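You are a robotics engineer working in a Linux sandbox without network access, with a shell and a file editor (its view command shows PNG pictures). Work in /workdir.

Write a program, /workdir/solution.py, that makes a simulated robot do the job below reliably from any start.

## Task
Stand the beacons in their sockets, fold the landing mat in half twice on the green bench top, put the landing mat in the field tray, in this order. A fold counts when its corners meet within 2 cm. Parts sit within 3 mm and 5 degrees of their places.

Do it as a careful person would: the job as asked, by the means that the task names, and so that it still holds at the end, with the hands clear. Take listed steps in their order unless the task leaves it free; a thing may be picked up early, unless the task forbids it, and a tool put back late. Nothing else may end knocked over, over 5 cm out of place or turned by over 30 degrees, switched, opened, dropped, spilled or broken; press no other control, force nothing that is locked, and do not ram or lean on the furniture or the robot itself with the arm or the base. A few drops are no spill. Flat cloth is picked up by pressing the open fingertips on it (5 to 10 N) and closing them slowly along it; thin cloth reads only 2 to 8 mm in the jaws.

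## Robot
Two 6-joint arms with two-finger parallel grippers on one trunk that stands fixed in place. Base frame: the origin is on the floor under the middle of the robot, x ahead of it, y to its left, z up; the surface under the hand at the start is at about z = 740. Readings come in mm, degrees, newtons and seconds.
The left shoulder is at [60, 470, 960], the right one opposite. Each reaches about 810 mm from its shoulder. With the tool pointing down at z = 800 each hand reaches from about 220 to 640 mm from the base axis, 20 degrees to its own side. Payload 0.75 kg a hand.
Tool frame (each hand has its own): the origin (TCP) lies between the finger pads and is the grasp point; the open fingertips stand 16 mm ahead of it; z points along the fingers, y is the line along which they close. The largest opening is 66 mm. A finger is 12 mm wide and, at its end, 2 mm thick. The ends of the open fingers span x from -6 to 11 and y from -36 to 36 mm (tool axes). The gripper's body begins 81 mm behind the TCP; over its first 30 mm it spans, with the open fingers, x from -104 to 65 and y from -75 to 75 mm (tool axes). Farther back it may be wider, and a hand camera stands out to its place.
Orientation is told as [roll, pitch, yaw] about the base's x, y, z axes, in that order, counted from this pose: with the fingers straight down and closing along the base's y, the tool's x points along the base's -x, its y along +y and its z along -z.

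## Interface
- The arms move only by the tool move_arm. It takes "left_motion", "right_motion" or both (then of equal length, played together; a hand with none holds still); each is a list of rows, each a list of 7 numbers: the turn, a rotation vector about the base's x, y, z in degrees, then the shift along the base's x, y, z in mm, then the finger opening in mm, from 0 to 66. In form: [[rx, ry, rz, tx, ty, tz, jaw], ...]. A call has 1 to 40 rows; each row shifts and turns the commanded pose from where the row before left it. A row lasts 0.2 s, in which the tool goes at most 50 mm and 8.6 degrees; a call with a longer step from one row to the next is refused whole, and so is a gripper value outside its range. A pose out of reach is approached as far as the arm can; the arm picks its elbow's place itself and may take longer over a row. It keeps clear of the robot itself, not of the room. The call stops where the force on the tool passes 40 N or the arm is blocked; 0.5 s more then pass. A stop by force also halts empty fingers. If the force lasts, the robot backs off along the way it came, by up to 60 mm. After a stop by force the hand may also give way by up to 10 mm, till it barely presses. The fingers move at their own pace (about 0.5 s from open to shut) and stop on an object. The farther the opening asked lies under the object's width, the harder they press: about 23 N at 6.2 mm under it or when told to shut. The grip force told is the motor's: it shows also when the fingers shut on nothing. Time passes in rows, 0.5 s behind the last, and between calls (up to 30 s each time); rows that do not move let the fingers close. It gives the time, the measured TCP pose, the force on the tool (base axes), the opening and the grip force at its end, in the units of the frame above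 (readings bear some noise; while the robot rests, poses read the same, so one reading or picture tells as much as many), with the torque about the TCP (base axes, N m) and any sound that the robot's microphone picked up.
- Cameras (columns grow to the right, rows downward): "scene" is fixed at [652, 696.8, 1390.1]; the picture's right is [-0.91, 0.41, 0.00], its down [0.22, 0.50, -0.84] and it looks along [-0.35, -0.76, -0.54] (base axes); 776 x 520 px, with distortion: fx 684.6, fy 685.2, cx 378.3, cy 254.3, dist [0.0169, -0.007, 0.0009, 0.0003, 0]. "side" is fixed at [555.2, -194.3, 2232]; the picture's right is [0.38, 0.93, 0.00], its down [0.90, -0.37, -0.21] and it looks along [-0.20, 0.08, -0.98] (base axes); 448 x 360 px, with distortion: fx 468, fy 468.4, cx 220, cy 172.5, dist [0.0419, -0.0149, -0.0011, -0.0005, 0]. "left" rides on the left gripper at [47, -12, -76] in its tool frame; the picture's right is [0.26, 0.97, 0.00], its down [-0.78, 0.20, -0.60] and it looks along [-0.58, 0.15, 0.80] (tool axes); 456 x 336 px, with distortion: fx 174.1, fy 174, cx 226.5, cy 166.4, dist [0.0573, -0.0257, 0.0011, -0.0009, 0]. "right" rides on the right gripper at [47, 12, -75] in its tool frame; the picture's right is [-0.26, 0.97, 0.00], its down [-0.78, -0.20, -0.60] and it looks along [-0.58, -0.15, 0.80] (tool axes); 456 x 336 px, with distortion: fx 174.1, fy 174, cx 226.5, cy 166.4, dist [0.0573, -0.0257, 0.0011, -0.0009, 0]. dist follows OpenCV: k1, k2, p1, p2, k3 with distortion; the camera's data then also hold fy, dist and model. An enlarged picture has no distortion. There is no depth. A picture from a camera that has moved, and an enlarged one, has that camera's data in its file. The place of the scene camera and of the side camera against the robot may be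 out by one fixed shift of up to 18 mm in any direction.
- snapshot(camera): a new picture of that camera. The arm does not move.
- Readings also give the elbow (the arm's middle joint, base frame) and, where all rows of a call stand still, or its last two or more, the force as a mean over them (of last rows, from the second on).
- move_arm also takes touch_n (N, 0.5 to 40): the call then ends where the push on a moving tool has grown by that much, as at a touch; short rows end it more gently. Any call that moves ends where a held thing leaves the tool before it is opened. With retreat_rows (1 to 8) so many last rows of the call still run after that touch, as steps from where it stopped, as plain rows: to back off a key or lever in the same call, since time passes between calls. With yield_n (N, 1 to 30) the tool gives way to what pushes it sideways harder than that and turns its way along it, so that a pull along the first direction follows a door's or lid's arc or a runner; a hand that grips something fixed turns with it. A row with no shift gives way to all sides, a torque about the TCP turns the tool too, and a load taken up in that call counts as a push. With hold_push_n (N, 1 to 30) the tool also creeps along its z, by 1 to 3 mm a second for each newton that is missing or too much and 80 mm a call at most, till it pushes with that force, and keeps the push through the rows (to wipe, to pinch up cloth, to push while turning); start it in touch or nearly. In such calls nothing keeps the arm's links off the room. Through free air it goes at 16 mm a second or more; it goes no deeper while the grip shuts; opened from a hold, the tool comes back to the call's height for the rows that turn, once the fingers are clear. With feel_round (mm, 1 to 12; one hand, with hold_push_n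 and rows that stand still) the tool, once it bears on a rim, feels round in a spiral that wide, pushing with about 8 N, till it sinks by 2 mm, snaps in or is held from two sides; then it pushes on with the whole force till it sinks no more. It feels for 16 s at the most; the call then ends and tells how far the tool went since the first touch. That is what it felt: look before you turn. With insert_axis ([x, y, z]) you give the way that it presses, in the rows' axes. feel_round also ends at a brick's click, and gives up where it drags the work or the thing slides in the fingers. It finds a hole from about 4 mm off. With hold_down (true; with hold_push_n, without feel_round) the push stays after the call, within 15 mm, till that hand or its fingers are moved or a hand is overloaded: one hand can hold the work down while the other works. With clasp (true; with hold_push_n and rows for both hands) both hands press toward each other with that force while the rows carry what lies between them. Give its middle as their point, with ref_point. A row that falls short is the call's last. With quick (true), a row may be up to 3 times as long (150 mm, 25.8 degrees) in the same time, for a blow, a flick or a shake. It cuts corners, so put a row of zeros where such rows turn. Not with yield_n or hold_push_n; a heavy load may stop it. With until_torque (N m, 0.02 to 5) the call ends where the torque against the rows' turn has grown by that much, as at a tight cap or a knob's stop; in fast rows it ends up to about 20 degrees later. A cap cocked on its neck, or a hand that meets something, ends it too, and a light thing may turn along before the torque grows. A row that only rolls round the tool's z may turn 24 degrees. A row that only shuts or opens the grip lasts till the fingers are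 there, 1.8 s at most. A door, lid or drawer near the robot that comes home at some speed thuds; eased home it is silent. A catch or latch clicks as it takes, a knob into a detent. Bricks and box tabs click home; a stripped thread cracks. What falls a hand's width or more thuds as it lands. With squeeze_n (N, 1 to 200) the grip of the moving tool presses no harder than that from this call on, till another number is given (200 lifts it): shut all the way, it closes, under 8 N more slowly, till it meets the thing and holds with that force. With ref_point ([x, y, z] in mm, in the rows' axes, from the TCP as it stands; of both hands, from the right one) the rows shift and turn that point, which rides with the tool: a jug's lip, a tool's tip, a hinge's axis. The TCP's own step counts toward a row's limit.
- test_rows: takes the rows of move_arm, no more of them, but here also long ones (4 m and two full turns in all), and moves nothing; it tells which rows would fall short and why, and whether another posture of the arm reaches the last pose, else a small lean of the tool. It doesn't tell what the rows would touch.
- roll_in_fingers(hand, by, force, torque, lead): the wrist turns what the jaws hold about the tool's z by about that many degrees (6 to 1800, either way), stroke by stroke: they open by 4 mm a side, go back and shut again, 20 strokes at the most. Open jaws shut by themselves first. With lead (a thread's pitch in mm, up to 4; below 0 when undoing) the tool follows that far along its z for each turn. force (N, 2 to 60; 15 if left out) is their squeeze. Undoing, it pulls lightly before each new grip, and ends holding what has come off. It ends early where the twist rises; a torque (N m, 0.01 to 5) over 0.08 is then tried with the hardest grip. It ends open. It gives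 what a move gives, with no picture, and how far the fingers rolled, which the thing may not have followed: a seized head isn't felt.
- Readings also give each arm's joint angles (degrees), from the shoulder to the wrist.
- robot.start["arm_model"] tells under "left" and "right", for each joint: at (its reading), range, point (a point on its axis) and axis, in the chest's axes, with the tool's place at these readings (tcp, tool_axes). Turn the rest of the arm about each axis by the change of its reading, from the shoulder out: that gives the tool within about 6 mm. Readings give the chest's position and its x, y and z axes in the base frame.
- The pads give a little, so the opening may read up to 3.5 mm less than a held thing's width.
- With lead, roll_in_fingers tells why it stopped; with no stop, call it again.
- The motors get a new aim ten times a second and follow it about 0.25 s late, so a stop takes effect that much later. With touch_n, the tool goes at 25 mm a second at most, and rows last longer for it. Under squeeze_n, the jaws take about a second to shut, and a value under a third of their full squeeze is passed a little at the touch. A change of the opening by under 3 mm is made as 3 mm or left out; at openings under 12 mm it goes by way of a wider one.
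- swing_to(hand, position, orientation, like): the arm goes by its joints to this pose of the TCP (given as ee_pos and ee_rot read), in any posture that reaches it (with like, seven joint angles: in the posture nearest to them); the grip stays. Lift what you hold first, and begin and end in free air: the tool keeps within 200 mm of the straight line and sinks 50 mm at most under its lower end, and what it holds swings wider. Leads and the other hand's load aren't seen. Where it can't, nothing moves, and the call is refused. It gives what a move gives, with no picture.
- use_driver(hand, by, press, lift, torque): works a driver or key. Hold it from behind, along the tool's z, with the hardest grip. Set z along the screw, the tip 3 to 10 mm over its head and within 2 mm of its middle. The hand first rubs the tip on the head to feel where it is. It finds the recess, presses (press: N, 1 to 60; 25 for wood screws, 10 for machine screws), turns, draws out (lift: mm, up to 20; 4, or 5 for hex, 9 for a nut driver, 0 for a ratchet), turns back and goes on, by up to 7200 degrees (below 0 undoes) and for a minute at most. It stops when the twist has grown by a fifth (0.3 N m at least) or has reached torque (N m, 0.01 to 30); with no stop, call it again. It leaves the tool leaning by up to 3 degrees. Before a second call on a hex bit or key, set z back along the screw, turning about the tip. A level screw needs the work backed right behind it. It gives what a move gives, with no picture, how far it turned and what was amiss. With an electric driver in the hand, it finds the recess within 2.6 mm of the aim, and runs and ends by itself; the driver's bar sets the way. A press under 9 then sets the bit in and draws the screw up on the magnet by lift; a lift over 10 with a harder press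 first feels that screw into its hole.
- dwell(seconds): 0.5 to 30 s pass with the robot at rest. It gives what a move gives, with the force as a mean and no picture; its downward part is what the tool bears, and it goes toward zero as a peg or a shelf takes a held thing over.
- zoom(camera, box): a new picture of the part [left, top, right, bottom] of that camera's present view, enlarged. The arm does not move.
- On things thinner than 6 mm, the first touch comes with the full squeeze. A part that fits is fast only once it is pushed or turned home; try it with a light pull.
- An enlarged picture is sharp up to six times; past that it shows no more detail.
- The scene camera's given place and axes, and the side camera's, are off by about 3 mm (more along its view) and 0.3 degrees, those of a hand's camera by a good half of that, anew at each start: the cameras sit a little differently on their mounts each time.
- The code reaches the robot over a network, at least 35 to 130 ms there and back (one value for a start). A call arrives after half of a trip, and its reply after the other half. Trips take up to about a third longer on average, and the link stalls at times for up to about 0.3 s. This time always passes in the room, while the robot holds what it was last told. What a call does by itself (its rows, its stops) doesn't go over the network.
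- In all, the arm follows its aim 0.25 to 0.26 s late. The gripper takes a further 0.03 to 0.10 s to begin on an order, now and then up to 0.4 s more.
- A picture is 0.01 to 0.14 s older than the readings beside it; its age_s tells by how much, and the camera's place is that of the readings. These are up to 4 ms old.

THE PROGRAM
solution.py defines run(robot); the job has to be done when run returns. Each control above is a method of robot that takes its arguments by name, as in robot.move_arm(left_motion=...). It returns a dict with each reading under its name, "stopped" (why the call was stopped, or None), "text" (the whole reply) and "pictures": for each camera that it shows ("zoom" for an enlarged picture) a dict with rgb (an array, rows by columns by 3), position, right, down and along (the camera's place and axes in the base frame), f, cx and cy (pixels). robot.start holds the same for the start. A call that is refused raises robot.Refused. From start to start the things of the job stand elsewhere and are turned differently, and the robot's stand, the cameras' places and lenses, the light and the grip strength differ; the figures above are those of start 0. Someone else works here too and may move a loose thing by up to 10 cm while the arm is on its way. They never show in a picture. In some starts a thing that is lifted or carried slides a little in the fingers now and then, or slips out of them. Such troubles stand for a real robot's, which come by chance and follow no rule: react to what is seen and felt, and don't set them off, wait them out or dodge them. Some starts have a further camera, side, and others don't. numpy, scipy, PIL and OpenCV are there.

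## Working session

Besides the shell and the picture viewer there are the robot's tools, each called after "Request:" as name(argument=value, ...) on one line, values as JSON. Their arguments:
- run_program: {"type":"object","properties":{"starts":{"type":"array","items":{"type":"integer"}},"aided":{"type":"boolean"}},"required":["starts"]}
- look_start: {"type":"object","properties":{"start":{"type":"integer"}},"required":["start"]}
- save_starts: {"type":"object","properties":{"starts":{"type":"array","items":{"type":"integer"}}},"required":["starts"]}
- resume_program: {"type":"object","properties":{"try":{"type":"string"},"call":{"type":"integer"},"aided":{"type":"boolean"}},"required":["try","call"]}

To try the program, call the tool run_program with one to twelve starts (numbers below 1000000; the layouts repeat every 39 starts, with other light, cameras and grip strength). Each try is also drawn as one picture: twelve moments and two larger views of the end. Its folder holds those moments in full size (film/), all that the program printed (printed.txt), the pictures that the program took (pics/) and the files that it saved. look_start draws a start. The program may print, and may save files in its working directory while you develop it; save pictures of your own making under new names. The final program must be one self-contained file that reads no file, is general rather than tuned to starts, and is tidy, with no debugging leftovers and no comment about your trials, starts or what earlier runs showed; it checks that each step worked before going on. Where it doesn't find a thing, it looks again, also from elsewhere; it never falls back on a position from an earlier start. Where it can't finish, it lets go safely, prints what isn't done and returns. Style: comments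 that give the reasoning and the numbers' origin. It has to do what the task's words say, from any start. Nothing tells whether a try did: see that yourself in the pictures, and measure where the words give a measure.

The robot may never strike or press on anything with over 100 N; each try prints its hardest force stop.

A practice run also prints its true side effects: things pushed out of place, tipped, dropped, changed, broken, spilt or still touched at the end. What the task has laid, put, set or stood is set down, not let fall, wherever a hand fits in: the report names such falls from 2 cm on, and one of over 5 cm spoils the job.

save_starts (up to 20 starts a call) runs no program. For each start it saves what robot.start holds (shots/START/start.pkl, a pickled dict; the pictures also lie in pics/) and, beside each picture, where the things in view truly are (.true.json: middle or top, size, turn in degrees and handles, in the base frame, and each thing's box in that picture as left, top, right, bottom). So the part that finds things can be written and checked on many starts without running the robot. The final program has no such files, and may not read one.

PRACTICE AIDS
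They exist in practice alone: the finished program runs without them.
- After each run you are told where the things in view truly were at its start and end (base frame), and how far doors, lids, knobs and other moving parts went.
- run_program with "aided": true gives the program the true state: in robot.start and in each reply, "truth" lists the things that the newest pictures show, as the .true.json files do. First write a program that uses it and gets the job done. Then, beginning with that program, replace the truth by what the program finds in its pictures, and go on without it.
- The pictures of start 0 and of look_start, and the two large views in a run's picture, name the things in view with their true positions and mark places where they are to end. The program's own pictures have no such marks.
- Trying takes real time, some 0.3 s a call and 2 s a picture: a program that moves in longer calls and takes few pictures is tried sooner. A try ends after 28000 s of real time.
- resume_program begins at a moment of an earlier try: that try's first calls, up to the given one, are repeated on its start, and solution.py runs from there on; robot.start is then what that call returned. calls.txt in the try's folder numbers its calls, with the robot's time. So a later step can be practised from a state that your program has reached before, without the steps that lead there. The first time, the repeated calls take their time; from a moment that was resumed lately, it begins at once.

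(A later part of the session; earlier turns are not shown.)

```bash
cd /workdir && for s in 1 17 3 6 7 20; do echo "== $s"; grep -hE "^(VAR|HANG0|BRUSH|HANG1|HALF|FOLD1|F2 holds|  DOWN|  SHUT|DRAWN|AIM2|  rel B|F2=|S[0-9]=|IN=|PINCH|GAVE)" runs/042_start$s/log.txt | cut -c1-260; done
```

```text
== 1
VAR brush=True anchor=True sjaws=56.0 sanchor=False
PINCH [('left', 1.8, 20.8, 15, [323, 208, 760]), ('right', 1.8, 20.6, 15, [356, -93, 759])]
HANG0 [[238, 239, 352], [232, -120, 350], [257, -111, 49], [270, 202, 52]] tips [[231, 224, 345], [230, -96, 347]] far 313 open 0.11
BRUSH [[522, 247, 278], [515, -113, 259], [395, -104, 0], [447, 211, 0]] tips [[516, 233, 271], [514, -94, 264]] far 319 open 0.3
HANG1 [[241, 246, 343], [238, -116, 338], [261, -106, 40], [255, 208, 42]] tips [[234, 232, 336], [236, -91, 334]] far 313 open 0.09
HALF [[565, 244, 128], [561, -117, 122], [313, -99, 17], [334, 219, 12]] tips [[559, 230, 121], [559, -99, 126]] far 318 open 0.63
FOLD1 err [6, 1, 3] [0, 1, 0] open 0.42
F2 holds [[325, -97], [442, -115]] [20, -16] gap 21 spare [21, 21] stand 50
  DOWN [[26, 304, 10], [-18, -22, 2], [-23, -21, 0], [19, 302, 7]] tips [329, -77, 0] spread 329
  SHUT 13.5 [[20, 272, 10], [-16, -15, 11], [-18, -8, 6], [12, 269, 9]] tips [333, -51, 0] spread 289
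PINCH [('left', 1.8, 20.6, 27, [334, -46, 757]), ('right', 1.8, 20.9, -10, [446, -61, 759])]
DRAWN [[307, 14, 9], [303, -188, 174], [305, -190, 169], [295, 5, 9]] tips [[323, -189, 161], [434, -188, 155]] far 252 open 0.26
AIM2 fixed 30 [294, 6] true [[13, 6], [1, -3]]
AIM2 True [295, -3] true [[6, 3, 9], [-1, -6, 13]] held [[-19, -2, 9], [-16, -1, 4]]
AIM2 True [295, -3] true [[7, 4, 10], [0, -6, 14]] held [[-17, -4, 11], [-16, -1, 4]]
AIM2 True [298, 6] true [[1, -3, 8], [-5, -16, 13]] held [[-19, -4, 10], [-16, -1, 4]]
  rel B [[0, 2, 9], [10, -13, 24], [12, -11, 18], [-6, -14, 13]] tips [[29, -10, 14], [139, -19, 9]]
F2= [[-4, 6, 7], [13, 11, 4], [4, -2, 6], [-13, -14, 9]] at [302, 6] spread 36 flat 36 open 0.2
  rel B [[0, 6, 7], [17, 11, 4], [8, -2, 6], [-9, -14, 9]]
  DOWN [[-79, 118, 7], [-61, 122, 4], [-69, 113, 3], [-87, 97, 8]] tips [376, -105, 5] spread 36
  SHUT 2.4 [[-77, 91, 8], [-63, 94, 4], [-72, 81, 5], [-86, 73, 3]] tips [376, -104, 5] spread 31
PINCH [('right', 2.1, 20.9, -1, [376, -102, 762])]
S0= [[-3, 7, 7], [12, 11, 4], [3, -6, 3], [-12, -11, 1]] at [300, -22] spread 32 flat 32 open 0.16
S1= [[-1, 7, 4], [7, 5, 5], [-1, -7, 3], [-5, -5, 0]] at [320, -134] spread 16 flat 16 open 0.15
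S2= [[0, 10, 8], [-5, 0, 9], [-12, -11, 4], [16, 1, 8]] at [340, -420] spread 31 flat 31 open 0.15
IN= [[-5, 8, 7], [-2, 1, 11], [-9, -11, 4], [15, 2, 8]] at [334, -418] spread 28 flat 27 open 0.15
== 17
VAR brush=False anchor=True sjaws=56.0 sanchor=True
PINCH [('left', 1.5, 22.0, 14, [342, 253, 760]), ('right', 1.8, 14.2, 12, [325, -49, 759])]
HANG1 [[230, 239, 353], [233, -119, 347], [271, -104, 54], [246, 220, 45]] tips [[232, 230, 344], [230, -98, 347]] far 324 open 0.1
HALF [[564, 245, 127], [570, -116, 111], [316, -107, 0], [335, 229, 27]] tips [[561, 234, 120], [561, -95, 113]] far 337 open 0.68
FOLD1 err [3, -7, 4] [3, -7, 0] open 0.42
F2 holds [[337, -110], [451, -118]] [36, 0] gap 32 spare [15, 57] stand 42
  DOWN [[6, 313, 1], [-32, -27, 1], [-30, -21, 0], [0, 320, 0]] tips [344, -92, 0] spread 348
  SHUT 1.8 [[4, 279, 1], [-20, -14, 0], [-26, -1, 0], [-2, 286, 0]] tips [347, -62, 0] spread 301
PINCH [('left', 1.8, 18.5, 28, [347, -60, 757]), ('right', 2.0, 22.1, -8, [462, -54, 761])]
DRAWN [[332, 20, 1], [328, -205, 163], [397, -224, 70], [351, 55, 6]] tips [[342, -187, 167], [456, -167, 155]] far 289 open 0.27
AIM2 fixed 30 [349, 56] true [[-17, -38], [0, -4]]
AIM2 False [349, 56] true [[-16, -51, 1], [-7, -15, 5]] held [[-17, -10, -11], [117, -74, -40]]
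AIM2 True [340, 40] true [[-8, -36, 1], [1, 1, 4]] held [[-15, -10, -11], [114, -88, -26]]
AIM2 True [338, 38] true [[-6, -34, 1], [3, 2, 2]] held [[-15, -11, -13], [117, -91, -33]]
  rel B [[-6, -34, 1], [13, -22, 3], [154, -102, 28], [1, 2, 0]] tips [[28, -9, 12], [143, -8, 13]]
F2= [[-48, 7, 1], [-25, 17, 2], [108, -68, 29], [-36, 43, 0]] at [375, -4] spread 184 flat 182 open 0.18
  rel B [[-11, -34, 1], [12, -24, 2], [145, -110, 29], [1, 2, 0]]
  DOWN [[-100, 68, 1], [-74, 72, 5], [63, -3, 24], [-83, 104, 0]] tips [423, -64, -1] spread 183
  SHUT 2.2 [[-101, 38, 1], [-68, 35, 1], [57, -23, 27], [-78, 79, 0]] tips [423, -37, 0] spread 171
PINCH [('right', 2.0, 22.3, 3, [422, -36, 759])]
S0= [[-54, 2, 2], [-24, -1, 1], [110, -44, 44], [-32, 43, 0]] at [375, -2] spread 176 flat 171 open 0.15
S1= [[-42, 16, 1], [-23, 25, 20], [88, -74, 70], [-24, 34, 0]] at [400, -158] spread 172 flat 157 open 0.15
S2= [[-37, 29, 9], [-15, 30, 23], [74, -93, 42], [-23, 35, 4]] at [404, -456] spread 168 flat 165 open 0.15
IN= [[-39, 28, 9], [-13, 33, 21], [73, -95, 43], [-22, 35, 4]] at [403, -455] spread 170 flat 166 open 0.16
== 3
VAR brush=True anchor=False sjaws=56.0 sanchor=True
PINCH [('left', 1.4, 19.8, 18, [276, 202, 760]), ('right', 1.6, 20.2, 15, [357, -96, 760])]
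HANG0 [[230, 230, 341], [223, -106, 348], [265, -108, 44], [257, 213, 38]] tips [[233, 222, 345], [231, -94, 349]] far 321 open 0.12
BRUSH [[511, 236, 260], [514, -108, 263], [382, -110, 0], [403, 230, 1]] tips [[515, 234, 269], [515, -94, 265]] far 340 open 0.36
HANG1 [[230, 235, 333], [229, -102, 331], [258, -96, 25], [237, 231, 31]] tips [[234, 228, 339], [236, -91, 331]] far 327 open 0.11
HALF [[554, 233, 111], [560, -113, 129], [311, -123, 15], [313, 227, 11]] tips [[558, 233, 119], [560, -96, 130]] far 350 open 0.7
FOLD1 err [3, -10, 1] [11, 1, -2] open 0.45
F2 holds [[304, -135], [431, -151]] [40, 0] gap 51 spare [4, 93] stand 6
  DOWN [[21, 307, 1], [-17, -28, 1], [-27, -30, 0], [17, 317, 0]] tips [309, -107, 0] spread 349
  SHUT 2.0 [[4, 271, 1], [-15, -2, 3], [-7, -21, 0], [-3, 278, 0]] tips [313, -106, 1] spread 299
PINCH [('left', 2.0, 20.0, 30, [312, -103, 756]), ('right', 2.0, 20.1, -11, [432, -118, 761])]
DRAWN [[297, 24, 1], [294, -193, 152], [299, -212, 151], [289, 27, 0]] tips [[308, -188, 155], [429, -186, 151]] far 283 open 0.28
AIM2 fixed 30 [290, 28] true [[12, -7], [-1, -3]]
AIM2 False [290, 28] true [[6, -14, 1], [-3, -13, 0]] held [[-14, -3, 3], [-11, -19, 0]]
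AIM2 False [290, 28] true [[6, -13, 1], [-3, -13, 0]] held [[-13, -2, 3], [-10, -20, 0]]
AIM2 True [278, 19] true [[19, -2, 1], [9, -3, 0]] held [[-13, -3, 3], [-11, -19, 5]]
  rel B [[22, 1, 1], [19, -14, 14], [21, -31, 14], [10, -1, 0]] tips [[31, -11, 11], [151, -19, 22]]
F2= [[4, 6, 1], [3, -2, 7], [1, -9, 17], [-9, 4, 0]] at [297, 13] spread 24 flat 16 open 0.19
  rel B [[23, 0, 1], [22, -8, 7], [20, -15, 17], [10, -2, 0]]
  DOWN [[-69, 113, 1], [-72, 106, 6], [-73, 101, 17], [-84, 112, 2]] tips [373, -93, 2] spread 22
  SHUT 2.2 [[-68, 81, 1], [-71, 75, 9], [-70, 69, 21], [-84, 79, 3]] tips [373, -65, 2] spread 25
PINCH [('right', 2.2, 20.5, 2, [371, -65, 758])]
S0= [[4, 4, 1], [3, -2, 5], [3, -4, 19], [-10, 2, 0]] at [296, 8] spread 23 flat 14 open 0.14
S1= [[11, 8, 1], [-1, -5, 13], [-8, -12, 18], [-2, 9, 0]] at [328, -168] spread 32 flat 27 open 0.14
S2= [[8, 6, 5], [0, -3, 15], [-8, -14, 17], [0, 11, 4]] at [347, -449] spread 29 flat 26 open 0.15
IN= [[5, 5, 5], [2, -2, 14], [-4, -13, 19], [-2, 9, 4]] at [341, -449] spread 27 flat 22 open 0.15
== 6
VAR brush=False anchor=False sjaws=56.0 sanchor=False
PINCH [('left', 1.9, 18.5, 14, [282, 307, 760]), ('right', 1.6, 18.4, 15, [302, 9, 759])]
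HANG1 [[233, 233, 344], [229, -111, 371], [244, -112, 54], [282, 183, 57]] tips [[229, 226, 345], [228, -96, 349]] far 297 open 0.1
HALF [[565, 239, 118], [559, -113, 131], [328, -101, 30], [372, 191, 0]] tips [[562, 231, 118], [561, -96, 112]] far 297 open 0.59
FOLD1 err [-20, 12, 3] [3, 6, 6] open 0.39
F2 holds [[327, -103], [445, -116]] [20, -16] gap 21 spare [16, 20] stand 52
  DOWN [[14, 281, 1], [-37, -19, 10], [-36, -28, 0], [34, 269, 0]] tips [346, -81, 0] spread 313
  SHUT 2.2 [[9, 259, 0], [-24, -4, 22], [-21, -16, 0], [26, 239, 0]] tips [347, -80, 0] spread 277
PINCH [('left', 2.2, 18.8, 31, [347, -79, 757]), ('right', 1.9, 18.8, -14, [447, -86, 760])]
DRAWN [[348, 20, 2], [310, -177, 159], [310, -202, 145], [362, 4, 0]] tips [[335, -183, 138], [436, -180, 155]] far 257 open 0.24
AIM2 fixed 30 [343, 20] true [[5, -1], [18, -17]]
AIM2 True [344, 11] true [[-5, -4, 4], [12, -18, 0]] held [[-22, -3, 24], [-22, -17, 0]]
AIM2 True [342, 11] true [[-4, -4, 2], [14, -19, 0]] held [[-23, -2, 23], [-22, -16, 1]]
AIM2 True [343, 14] true [[-4, -4, 2], [13, -23, 0]] held [[-23, -3, 22], [-23, -16, -3]]
  rel B [[-3, 8, 1], [8, -15, 35], [8, -28, 10], [14, -22, 0]] tips [[31, -11, 12], [134, -16, 21]]
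F2= [[-10, 8, 1], [9, 20, 6], [-1, -5, 22], [3, -23, 0]] at [354, 15] spread 44 flat 43 open 0.17
  rel B [[1, 9, 1], [20, 21, 6], [10, -4, 22], [14, -22, 0]]
  DOWN [[-61, 114, 0], [-39, 128, 5], [-53, 101, 21], [-47, 81, 0]] tips [405, -87, -1] spread 48
  SHUT 2.2 [[-61, 84, 2], [-45, 97, 3], [-55, 75, 25], [-48, 54, 0]] tips [405, -84, 0] spread 43
PINCH [('right', 2.2, 18.2, 1, [406, -83, 762])]
S0= [[-9, 7, 2], [7, 21, 4], [-4, -4, 25], [6, -24, 0]] at [351, -11] spread 44 flat 44 open 0.13
S1= [[-13, -3, 2], [7, 14, 4], [1, 0, 29], [4, -10, 0]] at [352, -151] spread 31 flat 26 open 0.12
S2= [[-9, -2, 8], [12, 15, 6], [1, -4, 31], [-5, -10, 5]] at [359, -448] spread 33 flat 30 open 0.13
IN= [[-7, -2, 5], [12, 16, 5], [1, -5, 29], [-6, -9, 4]] at [358, -448] spread 34 flat 31 open 0.14
== 7
VAR brush=True anchor=True sjaws=56.0 sanchor=True
PINCH [('left', 1.3, 19.8, 13, [325, 284, 761]), ('right', 1.6, 19.9, 16, [333, -17, 761])]
HANG0 [[237, 240, 346], [231, -108, 348], [282, -88, 46], [263, 211, 30]] tips [[230, 227, 347], [230, -95, 347]] far 299 open 0.12
BRUSH [[521, 247, 266], [519, -110, 263], [436, -94, 0], [381, 219, 9]] tips [[519, 236, 266], [516, -95, 263]] far 317 open 0.33
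HANG1 [[237, 243, 341], [235, -106, 338], [277, -81, 37], [224, 218, 24]] tips [[230, 231, 341], [234, -92, 337]] far 303 open 0.11
HALF [[562, 244, 115], [563, -115, 125], [351, -106, 0], [312, 214, 1]] tips [[560, 233, 116], [561, -100, 125]] far 322 open 0.65
FOLD1 err [25, 8, 0] [-20, 9, 0] open 0.41
F2 holds [[343, -98], [463, -103]] [36, 0] gap 35 spare [11, 40] stand 45
  DOWN [[-19, 295, 1], [-15, -41, 0], [0, -50, 0], [-46, 285, 1]] tips [349, -66, 0] spread 345
  SHUT 1.9 [[-15, 267, 2], [-12, -17, 0], [-3, -17, 0], [-42, 255, 2]] tips [348, -41, 1] spread 284
PINCH [('left', 1.9, 19.8, 28, [349, -43, 762]), ('right', 1.9, 20.3, -6, [463, -44, 763])]
DRAWN [[351, 35, 3], [340, -207, 146], [354, -203, 147], [326, 15, 6]] tips [[361, -186, 147], [475, -175, 153]] far 261 open 0.28
AIM2 fixed 30 [325, 14] true [[26, 18], [1, -1]]
AIM2 True [330, 22] true [[20, -2, 2], [-5, -21, 4]] held [[-12, -10, -4], [1, -15, -2]]
AIM2 True [330, 20] true [[19, 1, 3], [-5, -19, 4]] held [[-12, -12, -5], [1, -17, -3]]
AIM2 True [332, 19] true [[17, 3, 4], [-7, -18, 5]] held [[-13, -13, -5], [0, -18, -3]]
  rel B [[17, 3, 5], [16, -19, 10], [29, -23, 12], [-8, -20, 3]] tips [[31, -4, 16], [141, 0, 5]]
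F2= [[3, 12, 0], [1, 0, 9], [13, -3, 16], [-16, -9, 3]] at [340, 8] spread 32 flat 30 open 0.19
  rel B [[11, 1, 0], [9, -11, 9], [21, -14, 16], [-8, -20, 3]]
  DOWN [[-73, 110, 0], [-81, 98, 10], [-70, 95, 16], [-97, 87, 2]] tips [422, -88, -1] spread 33
  SHUT 2.1 [[-68, 79, 0], [-74, 67, 6], [-64, 60, 15], [-90, 56, 5]] tips [417, -61, 0] spread 32
PINCH [('right', 2.1, 20.6, 4, [417, -60, 761])]
S0= [[5, 14, 1], [0, 2, 7], [11, -5, 14], [-16, -11, 3]] at [341, 1] spread 33 flat 33 open 0.15
S1= [[15, 15, 0], [-3, 0, 10], [7, -3, 19], [-19, -11, 1]] at [356, -167] spread 43 flat 43 open 0.15
S2= [[15, 13, 5], [-3, 0, 14], [7, -6, 19], [-19, -7, 6]] at [356, -449] spread 40 flat 40 open 0.15
IN= [[14, 12, 4], [-3, 1, 14], [8, -4, 19], [-18, -8, 6]] at [354, -448] spread 38 flat 38 open 0.16
== 20
VAR brush=False anchor=True sjaws=56.0 sanchor=True
PINCH [('left', 0.0, 13.1, 16, [343, 246, 758]), ('right', 1.9, 19.7, 16, [319, -53, 759])]
PINCH [('left', 1.9, 19.4, 17, [365, 244, 759])]
HANG1 [[224, 230, 350], [231, -110, 363], [265, -73, 50], [251, 258, 96]] tips [[227, 225, 344], [230, -95, 346]] far 334 open 0.1
HALF [[566, 242, 123], [554, -108, 129], [307, -61, 0], [398, 259, 0]] tips [[561, 233, 117], [562, -93, 118]] far 333 open 0.63
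FOLD1 err [-10, 12, 8] [-12, 2, 3] open 0.41
F2 holds [[322, -63], [441, -80]] [28, 0] gap 20 spare [69, 36] stand 38
  DOWN [[67, 310, 8], [-34, -18, 4], [-22, -21, 0], [76, 298, 0]] tips [334, -40, 0] spread 344
  SHUT 1.9 [[52, 278, 8], [-25, -8, 5], [-13, -7, 1], [64, 265, 0]] tips [343, -13, 0] spread 297
PINCH [('left', 1.9, 20.4, 29, [344, -12, 759]), ('right', 1.9, 20.4, -9, [455, -19, 761])]
DRAWN [[346, 33, 1], [288, -199, 153], [309, -209, 114], [369, 52, 1]] tips [[309, -187, 153], [420, -178, 158]] far 290 open 0.28
AIM2 fixed 30 [337, 37] true [[9, -6], [32, 13]]
AIM2 True [337, 21] true [[7, 0, 2], [30, 18, 1]] held [[-22, -8, -4], [1, -49, -36]]
AIM2 True [334, 18] true [[9, 3, 2], [33, 21, 1]] held [[-21, -7, -5], [2, -59, -56]]
AIM2 True [331, 19] true [[12, 2, 2], [37, 20, 1]] held [[-24, -7, -4], [0, -65, -15]]
  rel B [[5, 3, 0], [3, -16, 7], [21, -77, 21], [32, 21, 0]] tips [[29, -11, 7], [134, -31, 5]]
F2= [[-10, 19, 1], [-9, 10, 19], [3, -64, 19], [16, 36, 0]] at [347, 3] spread 102 flat 100 open 0.18
  rel B [[6, 3, 1], [7, -6, 19], [19, -79, 19], [32, 20, 0]]
  DOWN [[-59, 117, 2], [-57, 109, 19], [-46, 31, 10], [-35, 133, 0]] tips [397, -94, -2] spread 103
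  SHUT 2.2 [[-63, 87, 4], [-60, 83, 21], [-47, 0, 8], [-37, 104, 0]] tips [401, -65, -1] spread 104
PINCH [('right', 2.2, 20.2, 3, [402, -62, 762])]
S0= [[-12, 16, 3], [-6, 12, 27], [6, -62, 25], [13, 33, 0]] at [348, 2] spread 99 flat 95 open 0.15
S1= [[-16, 20, 3], [-5, 13, 23], [3, -68, 30], [17, 35, 1]] at [345, -212] spread 108 flat 104 open 0.15
S2= [[-15, 20, 4], [-6, 11, 27], [1, -66, 22], [19, 34, 5]] at [349, -497] spread 103 flat 102 open 0.15
IN= [[-16, 20, 5], [-5, 13, 28], [3, -68, 18], [18, 34, 5]] at [351, -497] spread 104 flat 103 open 0.16
```

```bash
cd /workdir && for s in 11 14 16 19 24 33; do echo "== $s"; grep -hE "^(VAR|HANG0|BRUSH|HANG1|HALF|FOLD1|F2 holds|  DOWN|  SHUT|DRAWN|  rel B|F2=|S[0-9]=|IN=|PINCH|GAVE)" runs/042_start$s/log.txt | cut -c1-260; done; cat src/05_dev.py | sed -n 1,140p
```

```text
== 11
VAR brush=True anchor=False sjaws=44.0 sanchor=False
PINCH [('left', 1.7, 18.9, 17, [308, 276, 758]), ('right', 1.5, 19.6, 17, [288, -25, 760])]
HANG0 [[226, 230, 346], [232, -108, 351], [270, -115, 43], [258, 206, 33]] tips [[230, 222, 347], [229, -92, 349]] far 321 open 0.12
BRUSH [[516, 242, 267], [513, -107, 261], [366, -110, 1], [380, 223, 0]] tips [[515, 234, 268], [515, -93, 263]] far 333 open 0.4
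HANG1 [[231, 234, 337], [238, -108, 336], [280, -106, 28], [231, 218, 23]] tips [[235, 227, 338], [236, -93, 334]] far 327 open 0.1
HALF [[560, 241, 117], [556, -109, 124], [292, -120, 9], [293, 224, 10]] tips [[559, 234, 119], [559, -97, 127]] far 343 open 0.74
FOLD1 err [3, 2, 2] [1, 9, 1] open 0.43
F2 holds [[308, -109], [429, -116]] [28, 0] gap 20 spare [16, 72] stand 22
  DOWN [[-4, 325, 2], [-15, -16, 1], [-22, -25, 0], [-8, 323, 0]] tips [316, -96, 0] spread 351
  SHUT 2.1 [[-18, 289, 2], [-16, 2, 9], [-20, 3, 1], [-26, 286, 1]] tips [322, -96, 1] spread 288
PINCH [('left', 2.1, 19.6, 30, [323, -98, 761]), ('right', 2.1, 19.4, -11, [435, -91, 760])]
DRAWN [[292, 45, 2], [310, -182, 147], [304, -186, 138], [286, 38, 0]] tips [[321, -183, 135], [436, -166, 151]] far 263 open 0.29
  rel B [[4, 8, 0], [20, -3, 16], [14, -2, 9], [0, 0, 0]] tips [[32, -5, 6], [142, -13, 11]]
F2= [[-3, 0, 1], [10, 10, 11], [1, -3, 6], [-8, -7, 0]] at [293, 33] spread 27 flat 25 open 0.19
  rel B [[4, 8, 1], [17, 18, 11], [9, 4, 6], [0, 0, 0]]
  DOWN [[-82, 114, 1], [-67, 124, 11], [-76, 110, 7], [-85, 106, 0]] tips [371, -80, -2] spread 28
  SHUT 2.1 [[-78, 90, 1], [-71, 100, 11], [-81, 78, 4], [-84, 84, 0]] tips [370, -77, -1] spread 25
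PINCH [('right', 2.1, 19.6, 1, [368, -79, 757])]
S0= [[2, 3, 1], [7, 11, 11], [-3, -11, 4], [-6, -3, 0]] at [290, 6] spread 25 flat 24 open 0.16
S1= [[8, 3, 1], [3, 11, 11], [-8, -11, 12], [-3, -2, 0]] at [312, -147] spread 24 flat 24 open 0.16
S2= [[4, 2, 5], [6, 14, 17], [-6, -15, 9], [-3, -2, 4]] at [327, -433] spread 32 flat 31 open 0.16
IN= [[4, 2, 5], [6, 14, 17], [-5, -14, 9], [-4, -1, 4]] at [327, -433] spread 31 flat 30 open 0.17
== 14
VAR brush=False anchor=False sjaws=44.0 sanchor=True
PINCH [('left', 1.6, 17.5, 15, [329, 220, 759]), ('right', 1.6, 17.8, 12, [294, -88, 755])]
HANG1 [[230, 233, 352], [231, -99, 355], [261, -120, 56], [259, 206, 39]] tips [[231, 228, 345], [229, -96, 350]] far 326 open 0.12
HALF [[559, 243, 125], [563, -100, 120], [306, -118, 14], [307, 212, 7]] tips [[560, 236, 118], [563, -95, 115]] far 329 open 0.71
FOLD1 err [-10, 2, -3] [7, 13, 1] open 0.42
F2 holds [[316, -107], [434, -128]] [28, -8] gap 25 spare [17, 56] stand 30
  DOWN [[-9, 310, 0], [-17, -19, 1], [-25, -31, 0], [1, 307, 1]] tips [326, -89, 0] spread 341
  SHUT 1.9 [[-21, 281, 0], [-9, -4, 4], [-23, 1, 1], [-19, 270, 1]] tips [330, -90, 1] spread 285
PINCH [('left', 1.9, 17.4, 29, [329, -87, 755]), ('right', 1.9, 17.1, -11, [436, -93, 761])]
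DRAWN [[289, 42, 0], [318, -190, 139], [304, -188, 140], [303, 38, 3]] tips [[329, -183, 138], [436, -174, 151]] far 264 open 0.3
  rel B [[1, 6, 0], [21, -9, 12], [8, -8, 9], [11, -8, 1]] tips [[30, -6, 8], [135, -8, 11]]
F2= [[-8, 10, 0], [11, 1, 5], [-4, -5, 3], [2, -5, 0]] at [298, 38] spread 22 flat 21 open 0.2
  rel B [[0, 6, 0], [19, -3, 5], [4, -9, 3], [10, -9, 0]]
  DOWN [[-79, 124, 0], [-60, 116, 5], [-75, 108, 3], [-68, 109, 0]] tips [369, -75, 2] spread 21
  SHUT 2.2 [[-77, 100, 0], [-59, 91, 6], [-75, 82, 3], [-68, 83, 0]] tips [370, -55, 3] spread 21
PINCH [('right', 2.2, 18.4, 3, [371, -53, 761])]
S0= [[-7, 11, 0], [11, 2, 6], [-5, -8, 3], [1, -6, 0]] at [298, 33] spread 21 flat 20 open 0.16
S1= [[2, 16, 3], [0, -4, 12], [-6, -5, 0], [5, -6, 0]] at [333, -179] spread 23 flat 23 open 0.15
S2= [[11, 14, 10], [-5, -5, 15], [-17, -3, 4], [10, -7, 4]] at [348, -467] spread 33 flat 32 open 0.15
IN= [[9, 14, 10], [-5, -5, 15], [-16, -2, 4], [11, -7, 4]] at [347, -467] spread 30 flat 30 open 0.16
== 16
VAR brush=True anchor=True sjaws=44.0 sanchor=True
PINCH [('left', 1.8, 19.2, 19, [277, 281, 760]), ('right', 1.8, 20.2, 15, [340, -9, 759])]
HANG0 [[231, 235, 355], [238, -112, 351], [271, -112, 52], [258, 216, 43]] tips [[230, 225, 345], [231, -94, 348]] far 328 open 0.1
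BRUSH [[516, 243, 280], [520, -108, 262], [400, -106, 0], [406, 230, 0]] tips [[517, 233, 270], [517, -91, 264]] far 335 open 0.34
HANG1 [[235, 240, 346], [238, -110, 337], [268, -100, 36], [227, 231, 38]] tips [[233, 229, 337], [232, -92, 334]] far 333 open 0.1
HALF [[558, 242, 131], [563, -110, 127], [313, -119, 7], [309, 233, 2]] tips [[558, 231, 121], [561, -95, 129]] far 351 open 0.7
FOLD1 err [-10, -5, 8] [3, -1, 0] open 0.42
F2 holds [[334, -116], [447, -113]] [36, 0] gap 31 spare [0, 58] stand 38
  DOWN [[-30, 321, 9], [-20, -28, 0], [-23, -26, 0], [-21, 325, 0]] tips [337, -91, 0] spread 353
  SHUT 2.1 [[-45, 279, 6], [-13, -4, 1], [-19, -4, 1], [-30, 286, 0]] tips [340, -63, 0] spread 290
PINCH [('left', 2.1, 19.9, 30, [339, -61, 756]), ('right', 1.9, 19.9, -7, [451, -53, 759])]
DRAWN [[270, 9, 0], [333, -198, 170], [327, -198, 170], [296, 20, 1]] tips [[348, -190, 168], [457, -163, 154]] far 277 open 0.28
  rel B [[1, 8, 5], [19, -13, 14], [13, -12, 15], [29, 15, 1]] tips [[31, -7, 14], [141, -7, 12]]
F2= [[-14, 4, 3], [5, -3, 14], [-4, -11, 12], [13, 10, 0]] at [280, 0] spread 30 flat 28 open 0.19
  rel B [[2, 8, 3], [21, 1, 14], [12, -7, 12], [29, 15, 0]]
  DOWN [[-100, 114, 2], [-80, 106, 14], [-90, 99, 14], [-74, 119, 0]] tips [367, -107, 1] spread 29
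  SHUT 1.9 [[-96, 90, 3], [-78, 80, 14], [-90, 74, 15], [-72, 94, 0]] tips [365, -87, 2] spread 30
PINCH [('right', 1.9, 17.6, 1, [363, -87, 758])]
S0= [[-11, 7, 2], [4, -3, 14], [-6, -14, 14], [13, 11, 0]] at [278, -5] spread 34 flat 31 open 0.17
S1= [[-9, 4, 0], [5, -3, 20], [-7, -13, 23], [11, 11, 2]] at [306, -151] spread 37 flat 30 open 0.15
S2= [[-8, 6, 4], [2, -4, 23], [-8, -14, 26], [14, 12, 6]] at [327, -423] spread 38 flat 33 open 0.16
IN= [[-10, 4, 4], [3, -4, 22], [-6, -11, 25], [14, 10, 5]] at [326, -423] spread 35 flat 29 open 0.17
== 19
VAR brush=False anchor=True sjaws=44.0 sanchor=False
PINCH [('left', 1.8, 23.2, 15, [304, 219, 759]), ('right', 1.8, 23.2, 15, [347, -88, 758])]
HANG1 [[225, 238, 347], [229, -113, 349], [270, -111, 49], [234, 227, 41]] tips [[230, 227, 344], [230, -94, 349]] far 339 open 0.09
HALF [[562, 248, 119], [564, -113, 113], [310, -112, 0], [318, 235, 14]] tips [[560, 236, 117], [561, -94, 115]] far 347 open 0.68
FOLD1 err [8, 2, -3] [-1, -3, 0] open 0.43
F2 holds [[338, -110], [456, -112]] [40, 0] gap 43 spare [6, 51] stand 40
  DOWN [[-3, 325, 7], [-21, -29, 0], [-21, -26, 0], [-11, 322, 11]] tips [339, -89, 0] spread 355
  SHUT 1.8 [[-6, 291, 9], [-18, 4, 0], [-18, 5, 0], [-13, 288, 14]] tips [341, -59, -1] spread 287
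PINCH [('left', 1.8, 22.8, 25, [342, -56, 757]), ('right', 1.8, 23.1, -7, [460, -52, 757])]
DRAWN [[313, 16, 0], [334, -200, 165], [348, -214, 118], [325, 34, 4]] tips [[348, -190, 172], [467, -165, 157]] far 274 open 0.27
  rel B [[18, 19, 0], [6, -1, 9], [58, -96, 18], [40, 34, 4]] tips [[25, -5, 6], [138, -8, 1]]
F2= [[-12, 29, 0], [-22, 14, 12], [23, -88, 16], [12, 44, 4]] at [318, -14] spread 133 flat 133 open 0.2
  rel B [[19, 18, 0], [9, 3, 12], [54, -99, 16], [43, 33, 4]]
  DOWN [[-85, 113, 0], [-95, 97, 13], [-50, -3, 8], [-61, 129, 4]] tips [391, -98, 1] spread 133
  SHUT 2.1 [[-77, 95, 0], [-87, 74, 12], [-46, -21, 15], [-59, 106, 7]] tips [390, -94, 2] spread 128
PINCH [('right', 2.1, 23.5, 2, [389, -98, 757])]
S0= [[-8, 32, 0], [-20, 9, 13], [21, -82, 29], [8, 41, 7]] at [320, -36] spread 126 flat 124 open 0.16
S1= [[4, 36, 0], [-14, 12, 11], [6, -82, 47], [5, 35, 3]] at [342, -150] spread 127 flat 118 open 0.15
S2= [[10, 40, 4], [-13, 17, 15], [-6, -92, 25], [8, 36, 6]] at [358, -445] spread 134 flat 132 open 0.16
IN= [[11, 39, 5], [-14, 17, 15], [-7, -90, 19], [10, 35, 6]] at [357, -444] spread 131 flat 130 open 0.17
== 24
VAR brush=True anchor=False sjaws=44.0 sanchor=True
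PINCH [('left', 1.6, 20.5, 14, [363, 259, 759]), ('right', 1.8, 20.3, 13, [282, -41, 757])]
HANG0 [[226, 233, 353], [230, -109, 351], [273, -101, 50], [251, 212, 37]] tips [[231, 227, 346], [229, -96, 348]] far 313 open 0.13
BRUSH [[517, 245, 276], [518, -112, 266], [412, -106, 0], [380, 215, 8]] tips [[516, 236, 270], [516, -96, 264]] far 322 open 0.34
HANG1 [[230, 237, 346], [235, -109, 339], [249, -106, 33], [229, 222, 26]] tips [[233, 232, 338], [234, -95, 335]] far 328 open 0.11
HALF [[562, 243, 125], [562, -115, 124], [302, -114, 0], [311, 215, 8]] tips [[560, 234, 121], [559, -99, 125]] far 329 open 0.71
FOLD1 err [1, 0, 2] [4, -1, 1] open 0.43
F2 holds [[323, -116], [447, -113]] [40, 0] gap 48 spare [8, 57] stand 25
  DOWN [[0, 319, 8], [-22, -23, 1], [-22, -23, 0], [-2, 316, 7]] tips [326, -94, 0] spread 343
  SHUT 2.1 [[-15, 283, 5], [-11, 1, 2], [-17, -1, 6], [-17, 279, 3]] tips [332, -93, 1] spread 284
PINCH [('left', 2.1, 20.2, 28, [331, -91, 755]), ('right', 1.8, 20.5, -10, [451, -83, 761])]
DRAWN [[304, 35, 2], [326, -189, 145], [398, -218, 74], [313, 37, 1]] tips [[331, -185, 141], [453, -164, 153]] far 278 open 0.29
  rel B [[3, 7, 3], [21, -3, 14], [36, -75, 29], [18, 3, 3]] tips [[29, -7, 11], [146, -11, 10]]
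F2= [[-18, 24, 0], [0, 26, 13], [21, -70, 14], [-2, 21, 0]] at [316, 11] spread 103 flat 102 open 0.19
  rel B [[2, 6, 0], [20, 8, 13], [41, -88, 14], [18, 3, 0]]
  DOWN [[-90, 112, 0], [-73, 114, 14], [-50, 17, 7], [-75, 109, 0]] tips [389, -74, -1] spread 103
  SHUT 2.1 [[-86, 87, 1], [-67, 89, 14], [-49, -8, 8], [-71, 84, 0]] tips [387, -53, -1] spread 102
PINCH [('right', 2.1, 20.1, 4, [386, -53, 760])]
S0= [[-18, 22, 0], [2, 25, 15], [21, -67, 25], [-4, 19, 0]] at [318, 8] spread 100 flat 97 open 0.16
S1= [[-12, 25, 0], [4, 25, 16], [13, -65, 46], [-5, 16, 0]] at [338, -168] spread 104 flat 93 open 0.15
S2= [[-12, 28, 6], [7, 29, 23], [8, -77, 18], [-2, 19, 4]] at [347, -462] spread 108 flat 107 open 0.16
IN= [[-13, 28, 5], [6, 25, 19], [10, -74, 11], [-3, 20, 4]] at [347, -463] spread 106 flat 106 open 0.17
== 33
VAR brush=False anchor=False sjaws=44.0 sanchor=True
PINCH [('left', 1.7, 23.0, 16, [321, 313, 759]), ('right', 1.7, 23.3, 17, [277, 20, 760])]
HANG1 [[227, 232, 348], [229, -114, 359], [273, -111, 52], [239, 212, 47]] tips [[232, 224, 345], [229, -94, 349]] far 325 open 0.1
HALF [[561, 243, 121], [561, -114, 123], [310, -111, 0], [311, 220, 6]] tips [[559, 231, 119], [563, -93, 116]] far 331 open 0.67
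FOLD1 err [7, 5, 0] [1, -4, 4] open 0.41
F2 holds [[325, -108], [445, -118]] [40, 0] gap 44 spare [13, 62] stand 27
  DOWN [[-6, 317, 0], [-21, -26, 2], [-25, -21, 0], [-13, 312, 0]] tips [331, -89, 0] spread 344
  SHUT 2.2 [[-16, 284, 1], [-19, 1, 3], [-21, 2, 0], [-21, 284, 0]] tips [336, -89, 0] spread 283
PINCH [('left', 2.2, 23.1, 31, [334, -87, 757]), ('right', 1.9, 23.3, -11, [442, -85, 757])]
DRAWN [[310, 44, 0], [319, -185, 145], [316, -186, 142], [303, 38, 0]] tips [[337, -184, 136], [445, -169, 153]] far 265 open 0.28
  rel B [[-1, 8, 0], [13, -5, 14], [11, -5, 11], [-8, -2, 0]] tips [[34, -8, 12], [139, 1, 11]]
F2= [[-4, 1, 0], [13, 4, 6], [3, 3, 9], [-11, -9, 0]] at [313, 35] spread 28 flat 27 open 0.19
  rel B [[-1, 8, 0], [16, 11, 6], [6, 10, 9], [-8, -2, 0]]
  DOWN [[-74, 109, 0], [-56, 112, 6], [-66, 110, 8], [-80, 99, 0]] tips [382, -72, 2] spread 28
  SHUT 2.2 [[-75, 85, 0], [-56, 88, 7], [-66, 88, 8], [-80, 74, 0]] tips [383, -51, 2] spread 29
PINCH [('right', 2.2, 22.9, 1, [383, -51, 760])]
S0= [[-7, 2, 0], [13, 5, 6], [3, 4, 7], [-10, -10, 0]] at [314, 30] spread 29 flat 28 open 0.17
S1= [[3, 1, 0], [10, 5, 7], [2, 2, 5], [-14, -9, 0]] at [343, -146] spread 29 flat 28 open 0.15
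S2= [[3, 8, 4], [10, 1, 12], [0, 0, 9], [-13, -9, 4]] at [357, -443] spread 27 flat 26 open 0.15
IN= [[0, 7, 4], [12, 2, 11], [1, 1, 10], [-14, -10, 4]] at [351, -444] spread 29 flat 29 open 0.17
import pickle, os, time, re
DEV = dict(calls=0, n=0, truth=None, quiet=False)
def rnd(v, k=0):
    import numpy as np
    v = np.round(np.asarray(v, float), k)
    return (v.astype(int) if k == 0 else v).tolist()
def say(*a):
    with open('log.txt', 'a') as f: print(*a, file=f)
def log_move(rig, rows, options):
    r = rig.readings; out = []
    for h in rows:
        P = rig.pose(h); e = Rotation.from_matrix(P.R @ FINGERS_DOWN).as_euler('xyz', degrees=True)
        out.append(('%s %s %s F%s o%.1f g%.0f' % (h[0], rnd(P.p, 1), rnd(e, 1), rnd(r[h + '_force']), r[h + '_opening'], r[h + '_finger_force'])).replace(', ', ','))
    DEV['calls'] += 1
    n = len(next(iter(rows.values())))
    if r['clock'] - DEV.get('clock', 0) < 0.2 * n + 0.3 or 'short' in r['text'] or 'left the' in r['text']: say('  TEXT', n, 'rows:', ' / '.join(l for l in r['text'].splitlines() if not re.match(r'(left_|right_|chest|clock)', l))[:400])
    DEV['clock'] = r['clock']
    say(' %d t=%.0f' % (DEV['calls'], r['clock']), ' | '.join(out), ' '.join(k for k in options if k != 'insert_axis'), (r['stopped'] or '')[:110], r.get('sound') or '')
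def log_truth(reply):
    DEV['calls'] += 1
    t = reply.get('truth')
    if t:
        t = t['things'] if isinstance(t, dict) else t
        DEV['truth'] = t
        for m in t:
            if m['name'] == 'landing mat' and m['own_corners'] != DEV.get('mat'):
                DEV['mat'] = m['own_corners']; say('  TRUE mat', rnd(m['own_corners']), 'top', m['top_z'], 'open', m['lies_open'])
def log_fit(rig, side, view, marks, fit):
    say(('  fit d%d %s %s %s sd%s %d/%d' % (DEV['n'] + 1, side, rnd(fit.turn, 1), rnd(fit.shift), rnd(fit.spread[:3], 1) + rnd(fit.spread[3:]), fit.met.sum(), fit.in_sight.sum())).replace(', ', ','))
    im = view.rgb.copy(); uv = marks_in_picture(view, marks)[1]
    for (u, v), ok in zip(uv[fit.in_sight], fit.met[fit.in_sight]): cv2.circle(im, (int(round(u)), int(round(v))), 1, (0, 0, 255) if ok else (255, 0, 255), -1)
    save('fit_' + side, im)
def save(name, im):
    DEV['n'] += 1
    cv2.imwrite('d%03d_%s.png' % (DEV['n'], name), np.clip(im, 0, 255).astype(np.uint8)[..., ::-1])
def save_plan(name, plan, lines=(), dots=()):
    im = np.clip(plan.rgb, 0, 255).astype(np.uint8)
    for l in lines: cv2.polylines(im, [np.round(np.asarray(l) - plan.low).astype(np.int32)], False, (0, 255, 255), 1)
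    for d in dots: cv2.circle(im, tuple(int(x) for x in np.round(np.asarray(d)[:2] - plan.low)), 3, (255, 0, 255), -1)
    save(name, im.transpose(1, 0, 2)[::-1, ::-1])
def log_dome(view, foot, uv, offset):
    if norm(foot - view.eye) > 400: return
    say('  dome d%d' % (DEV['n'] + 1), rnd(foot, 1), 'n', len(offset), 'rms %.2f' % np.sqrt(np.mean(offset**2)))
    if DEV['quiet']: return
    im = cv2.resize(view.rgb, None, fx=2, fy=2, interpolation=cv2.INTER_CUBIC)
    cv2.polylines(im, [np.round(silhouette(view, foot + BEACON) * 2 + 0.5).astype(np.int32)], True, (0, 255, 255), 1)
    for u, v in uv: cv2.circle(im, (int(round(2 * u + .5)), int(round(2 * v + .5))), 1, (0, 0, 255), -1)
    save('dome', im)
def own():
    """True corners in the program's frame."""
    t = np.array(DEV['mat'], float); (y0, d0), (y1, d1) = DEV['frame']
    t[:, :2] += d0 + np.outer((t[:, 1] - y0) / (y1 - y0), d1 - d0); t[:, 2] -= 740
    return t
def set_frame(room, mat):
    ty = min((-445, -495, -545), key=lambda y: abs(y - room.tray.origin[1])); c0 = np.array(DEV['mat'][0][:2])
    seen = min((c.tip for c in mat.corners()), key=lambda p: np.linalg.norm(p - c0)); d0 = room.tray.origin - [273, ty]
    DEV['frame'] = (ty, d0), (c0[1], (seen - c0 + d0) / 2 if np.linalg.norm(seen - c0 - d0) < 14 else d0); say('frame', rnd(d0), rnd(seen - c0))
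def keep(tag, rig, views, **extra):
    DEV['k'] = DEV.get('k', 0) + 1
    d = dict(views=[{k: v for k, v in w.__dict__.items() if k not in ('smooth', 'masks', 'levels')} for w in views], own=own() if 'frame' in DEV and 'mat' in DEV else None,
             tips={s: rig.tips(s) for s in SIDES}, R={s: rig.pose(s).R for s in SIDES}, **extra)
    pickle.dump(d, open('k%02d_%s.pkl' % (DEV['k'], tag), 'wb'))
def spread(t): return max(np.linalg.norm(p - q) for p in t for q in t)
def opened(): return [m for m in DEV['truth'] if m['name'] == 'landing mat'][0]['lies_open']
def dev_state(rig, tag, low=None, high=None, hands=()):
    views = [rig.fixed_view(n, box(low, high)) for n in rig.fixed] if low is not None else []
    views += [rig.hand_view(s)[0] for s in hands]
    if not views: views = [rig.fixed_view(next(iter(rig.fixed)))]
    keep(tag, rig, views); t = own()
    say(tag, rnd(t), 'tips', rnd([rig.tips(s) - [0, 0, 740] for s in SIDES]), 'far %d' % norm(t[2] - t[3]), 'open', opened())
def report(tag):
    t = own(); say(tag, rnd(t - [*t[:, :2].mean(0), 0]), 'at', rnd(t[:, :2].mean(0)), 'spread', rnd(spread(t)), 'flat', rnd(spread(t[:, :2])), 'open', opened())
LAY = {0: [235, 317], 1: [301, 219], 2: [263, 219], 3: [249, 216], 4: [242, 228], 5: [283, 242], 6: [208, 274], 7: [300, 297], 8: [257, 231], 9: [269, 239], 10: [345, 335], 11: [281, 293], 12: [201, 255], 13: [211, 231], 14: [307, 235], 15: [272, 247], 16: [251, 296], 17: [324, 262], 18: [315, 384], 19: [282, 221], 20: [311, 267], 21: [257, 369], 22: [222, 349], 23: [212, 223], 24: [341, 282], 25: [266, 253], 26: [334, 302], 27: [250, 227], 28: [202, 240], 29: [334, 375], 30: [252, 274], 31: [259, 214], 32: [218, 221], 33: [268, 329], 34: [344, 340], 35: [261, 271], 36: [222, 293], 37: [350, 337], 38: [238, 198]}
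def which(robot):
    t = robot.start['truth']; t = t['things'] if isinstance(t, dict) else t
    c = np.array([m for m in t if m['name'] == 'landing mat'][0]['own_corners'])[0, :2]
    return min(LAY, key=lambda k: norm(c - LAY[k]))
def brief(rig, tag, side):
    rig.hand_view(side); t = own(); say('  ' + tag, rnd(t - [*rig.tips(side)[:2], 0]), 'tips', rnd(rig.tips(side) - [0, 0, 740]), 'spread', rnd(spread(t)))
```

```bash
cd /workdir && echo S1; grep -nE "TEXT|stop|force|blocked|thud|tray|BEACON" runs/042_start1/log.txt | cut -c1-250 | head -40; echo S20; grep -nE "TEXT|stop|force|blocked|thud" runs/042_start20/log.txt | cut -c1-300 | head -20; ls runs/042_start1 | head -80
```

```text
S1
5:  tray score 0.32
6:tray side [270.0, -448.9] 0.2
65:  tray score 0.29
66:tray side [269.7, -449.5] 0.3
123:  tray score 0.29
124:tray side [269.7, -449.9] 0.4
192:  tray score 0.29
193:tray side [269.6, -450.4] 0.5
195:BEACONS done 99.9
317:  TEXT 11 rows: right hand out of reach, approached as far as the arm can: row 9 (row 9: joint 2 at its end (1 is at the shoulder); short by 6.0 mm and 0.0 degrees) / left joints allow a turn about the tool's z of: [240.0, -100.0] / right joints 
365:  tray score 0.29
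367:tray side [269.6, -450.4] 0.5
S20
402: 252 t=241 l [341.2,-31.4,849.9] [-1.2,-25.0,-12.9] F[3,-30,6] o1.9 g20 | r [461.9,-54.6,867.9] [4.3,0.2,-13.0] F[-8,-15,-1] o1.9 g20  stopped in row 10 (left hand): the force on the tool passed its limit at 46 N (the readings are from after the 
403: 253 t=242 l [341.3,-31.5,849.9] [-1.2,-25.1,-13.0] F[0,5,-3] o1.9 g20 | r [462.0,-54.6,867.9] [4.3,0.2,-13.0] F[-8,-5,-3] o1.9 g20  stopped in row 1 (left hand): the force on the tool passed its limit at 45 N (the readings are from after the  
462:  TEXT 20 rows: right joints allow a turn about the tool's z of: [120.0, -220.0] / stops so far: 3, the hardest at 79 N / stopped in row 4 (right hand): the force on the tool passed its limit at 79 N (the readings are from after the stop); the commanded pose is now the measured one
463: 291 t=276 r [401.9,-72.6,779.8] [1.2,-0.5,-2.5] F[-5,-20,-6] o2.2 g20  stopped in row 4 (right hand): the force on the tool passed its limit at 79 N (the readings are from after the 
464:  TEXT 18 rows: right joints allow a turn about the tool's z of: [120.0, -220.0] / stops so far: 4, the hardest at 79 N / stopped in row 3 (right hand): the force on the tool passed its limit at 45 N (the readings are from after the stop); the commanded pose is now the measured one
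465: 292 t=276 r [401.5,-73.3,779.1] [1.2,-0.4,-2.6] F[0,-1,-1] o2.2 g20  stopped in row 3 (right hand): the force on the tool passed its limit at 45 N (the readings are from after the 
calls.txt
d001_fit_scene.png
d002_mat.png
d003_fit_right.png
d004_fit_right_BAD.png
d005_fit_right_BAD.png
d006_fit_right.png
d007_fit_right.png
d008_fit_right.png
d009_fit_right.png
d010_fit_right.png
d011_fit_right.png
d012_fit_right.png
d013_fit_right.png
d014_fit_right.png
d015_fit_right.png
d016_fit_right.png
d017_fit_right.png
d018_fit_right.png
d019_fit_right.png
d020_fit_right.png
d021_fit_right.png
d022_fit_right.png
d023_fit_right.png
d024_fit_right.png
d025_fit_right.png
d026_fit_right.png
d027_fit_right.png
d028_fit_right.png
d029_mat.png
d030_fit_left.png
d031_corner.png
d032_fit_right.png
d033_corner.png
d034_fit_left.png
d035_edge.png
d036_fit_right.png
d037_edge.png
d038_corner.png
d039_corner.png
d040_corner.png
d041_corner.png
d042_corner.png
d043_corner.png
d044_corner.png
d045_corner.png
d046_corner.png
d047_corner.png
d048_mat.png
d049_fit_left.png
d050_corner.png
d051_fit_right.png
d052_corner.png
d053_fit_left.png
d054_edge.png
d055_fit_right.png
d056_edge.png
d057_corner.png
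d058_corner.png
d059_corner.png
d060_corner.png
d061_mat.png
d062_fit_right.png
d063_edge.png
d064_fit_right.png
d065_edge.png
film
film.png
k01_HANG0.pkl
k02_BRUSH.pkl
k03_HANG1.pkl
k04_HALF.pkl
k05_BEFORE.pkl
k06_F1.pkl
k07_DRAWN.pkl
k08_BEFORE2.pkl
k09_F2.pkl
k10_TAKEN.pkl
k11_RIM.pkl
k12_THERE.pkl
```

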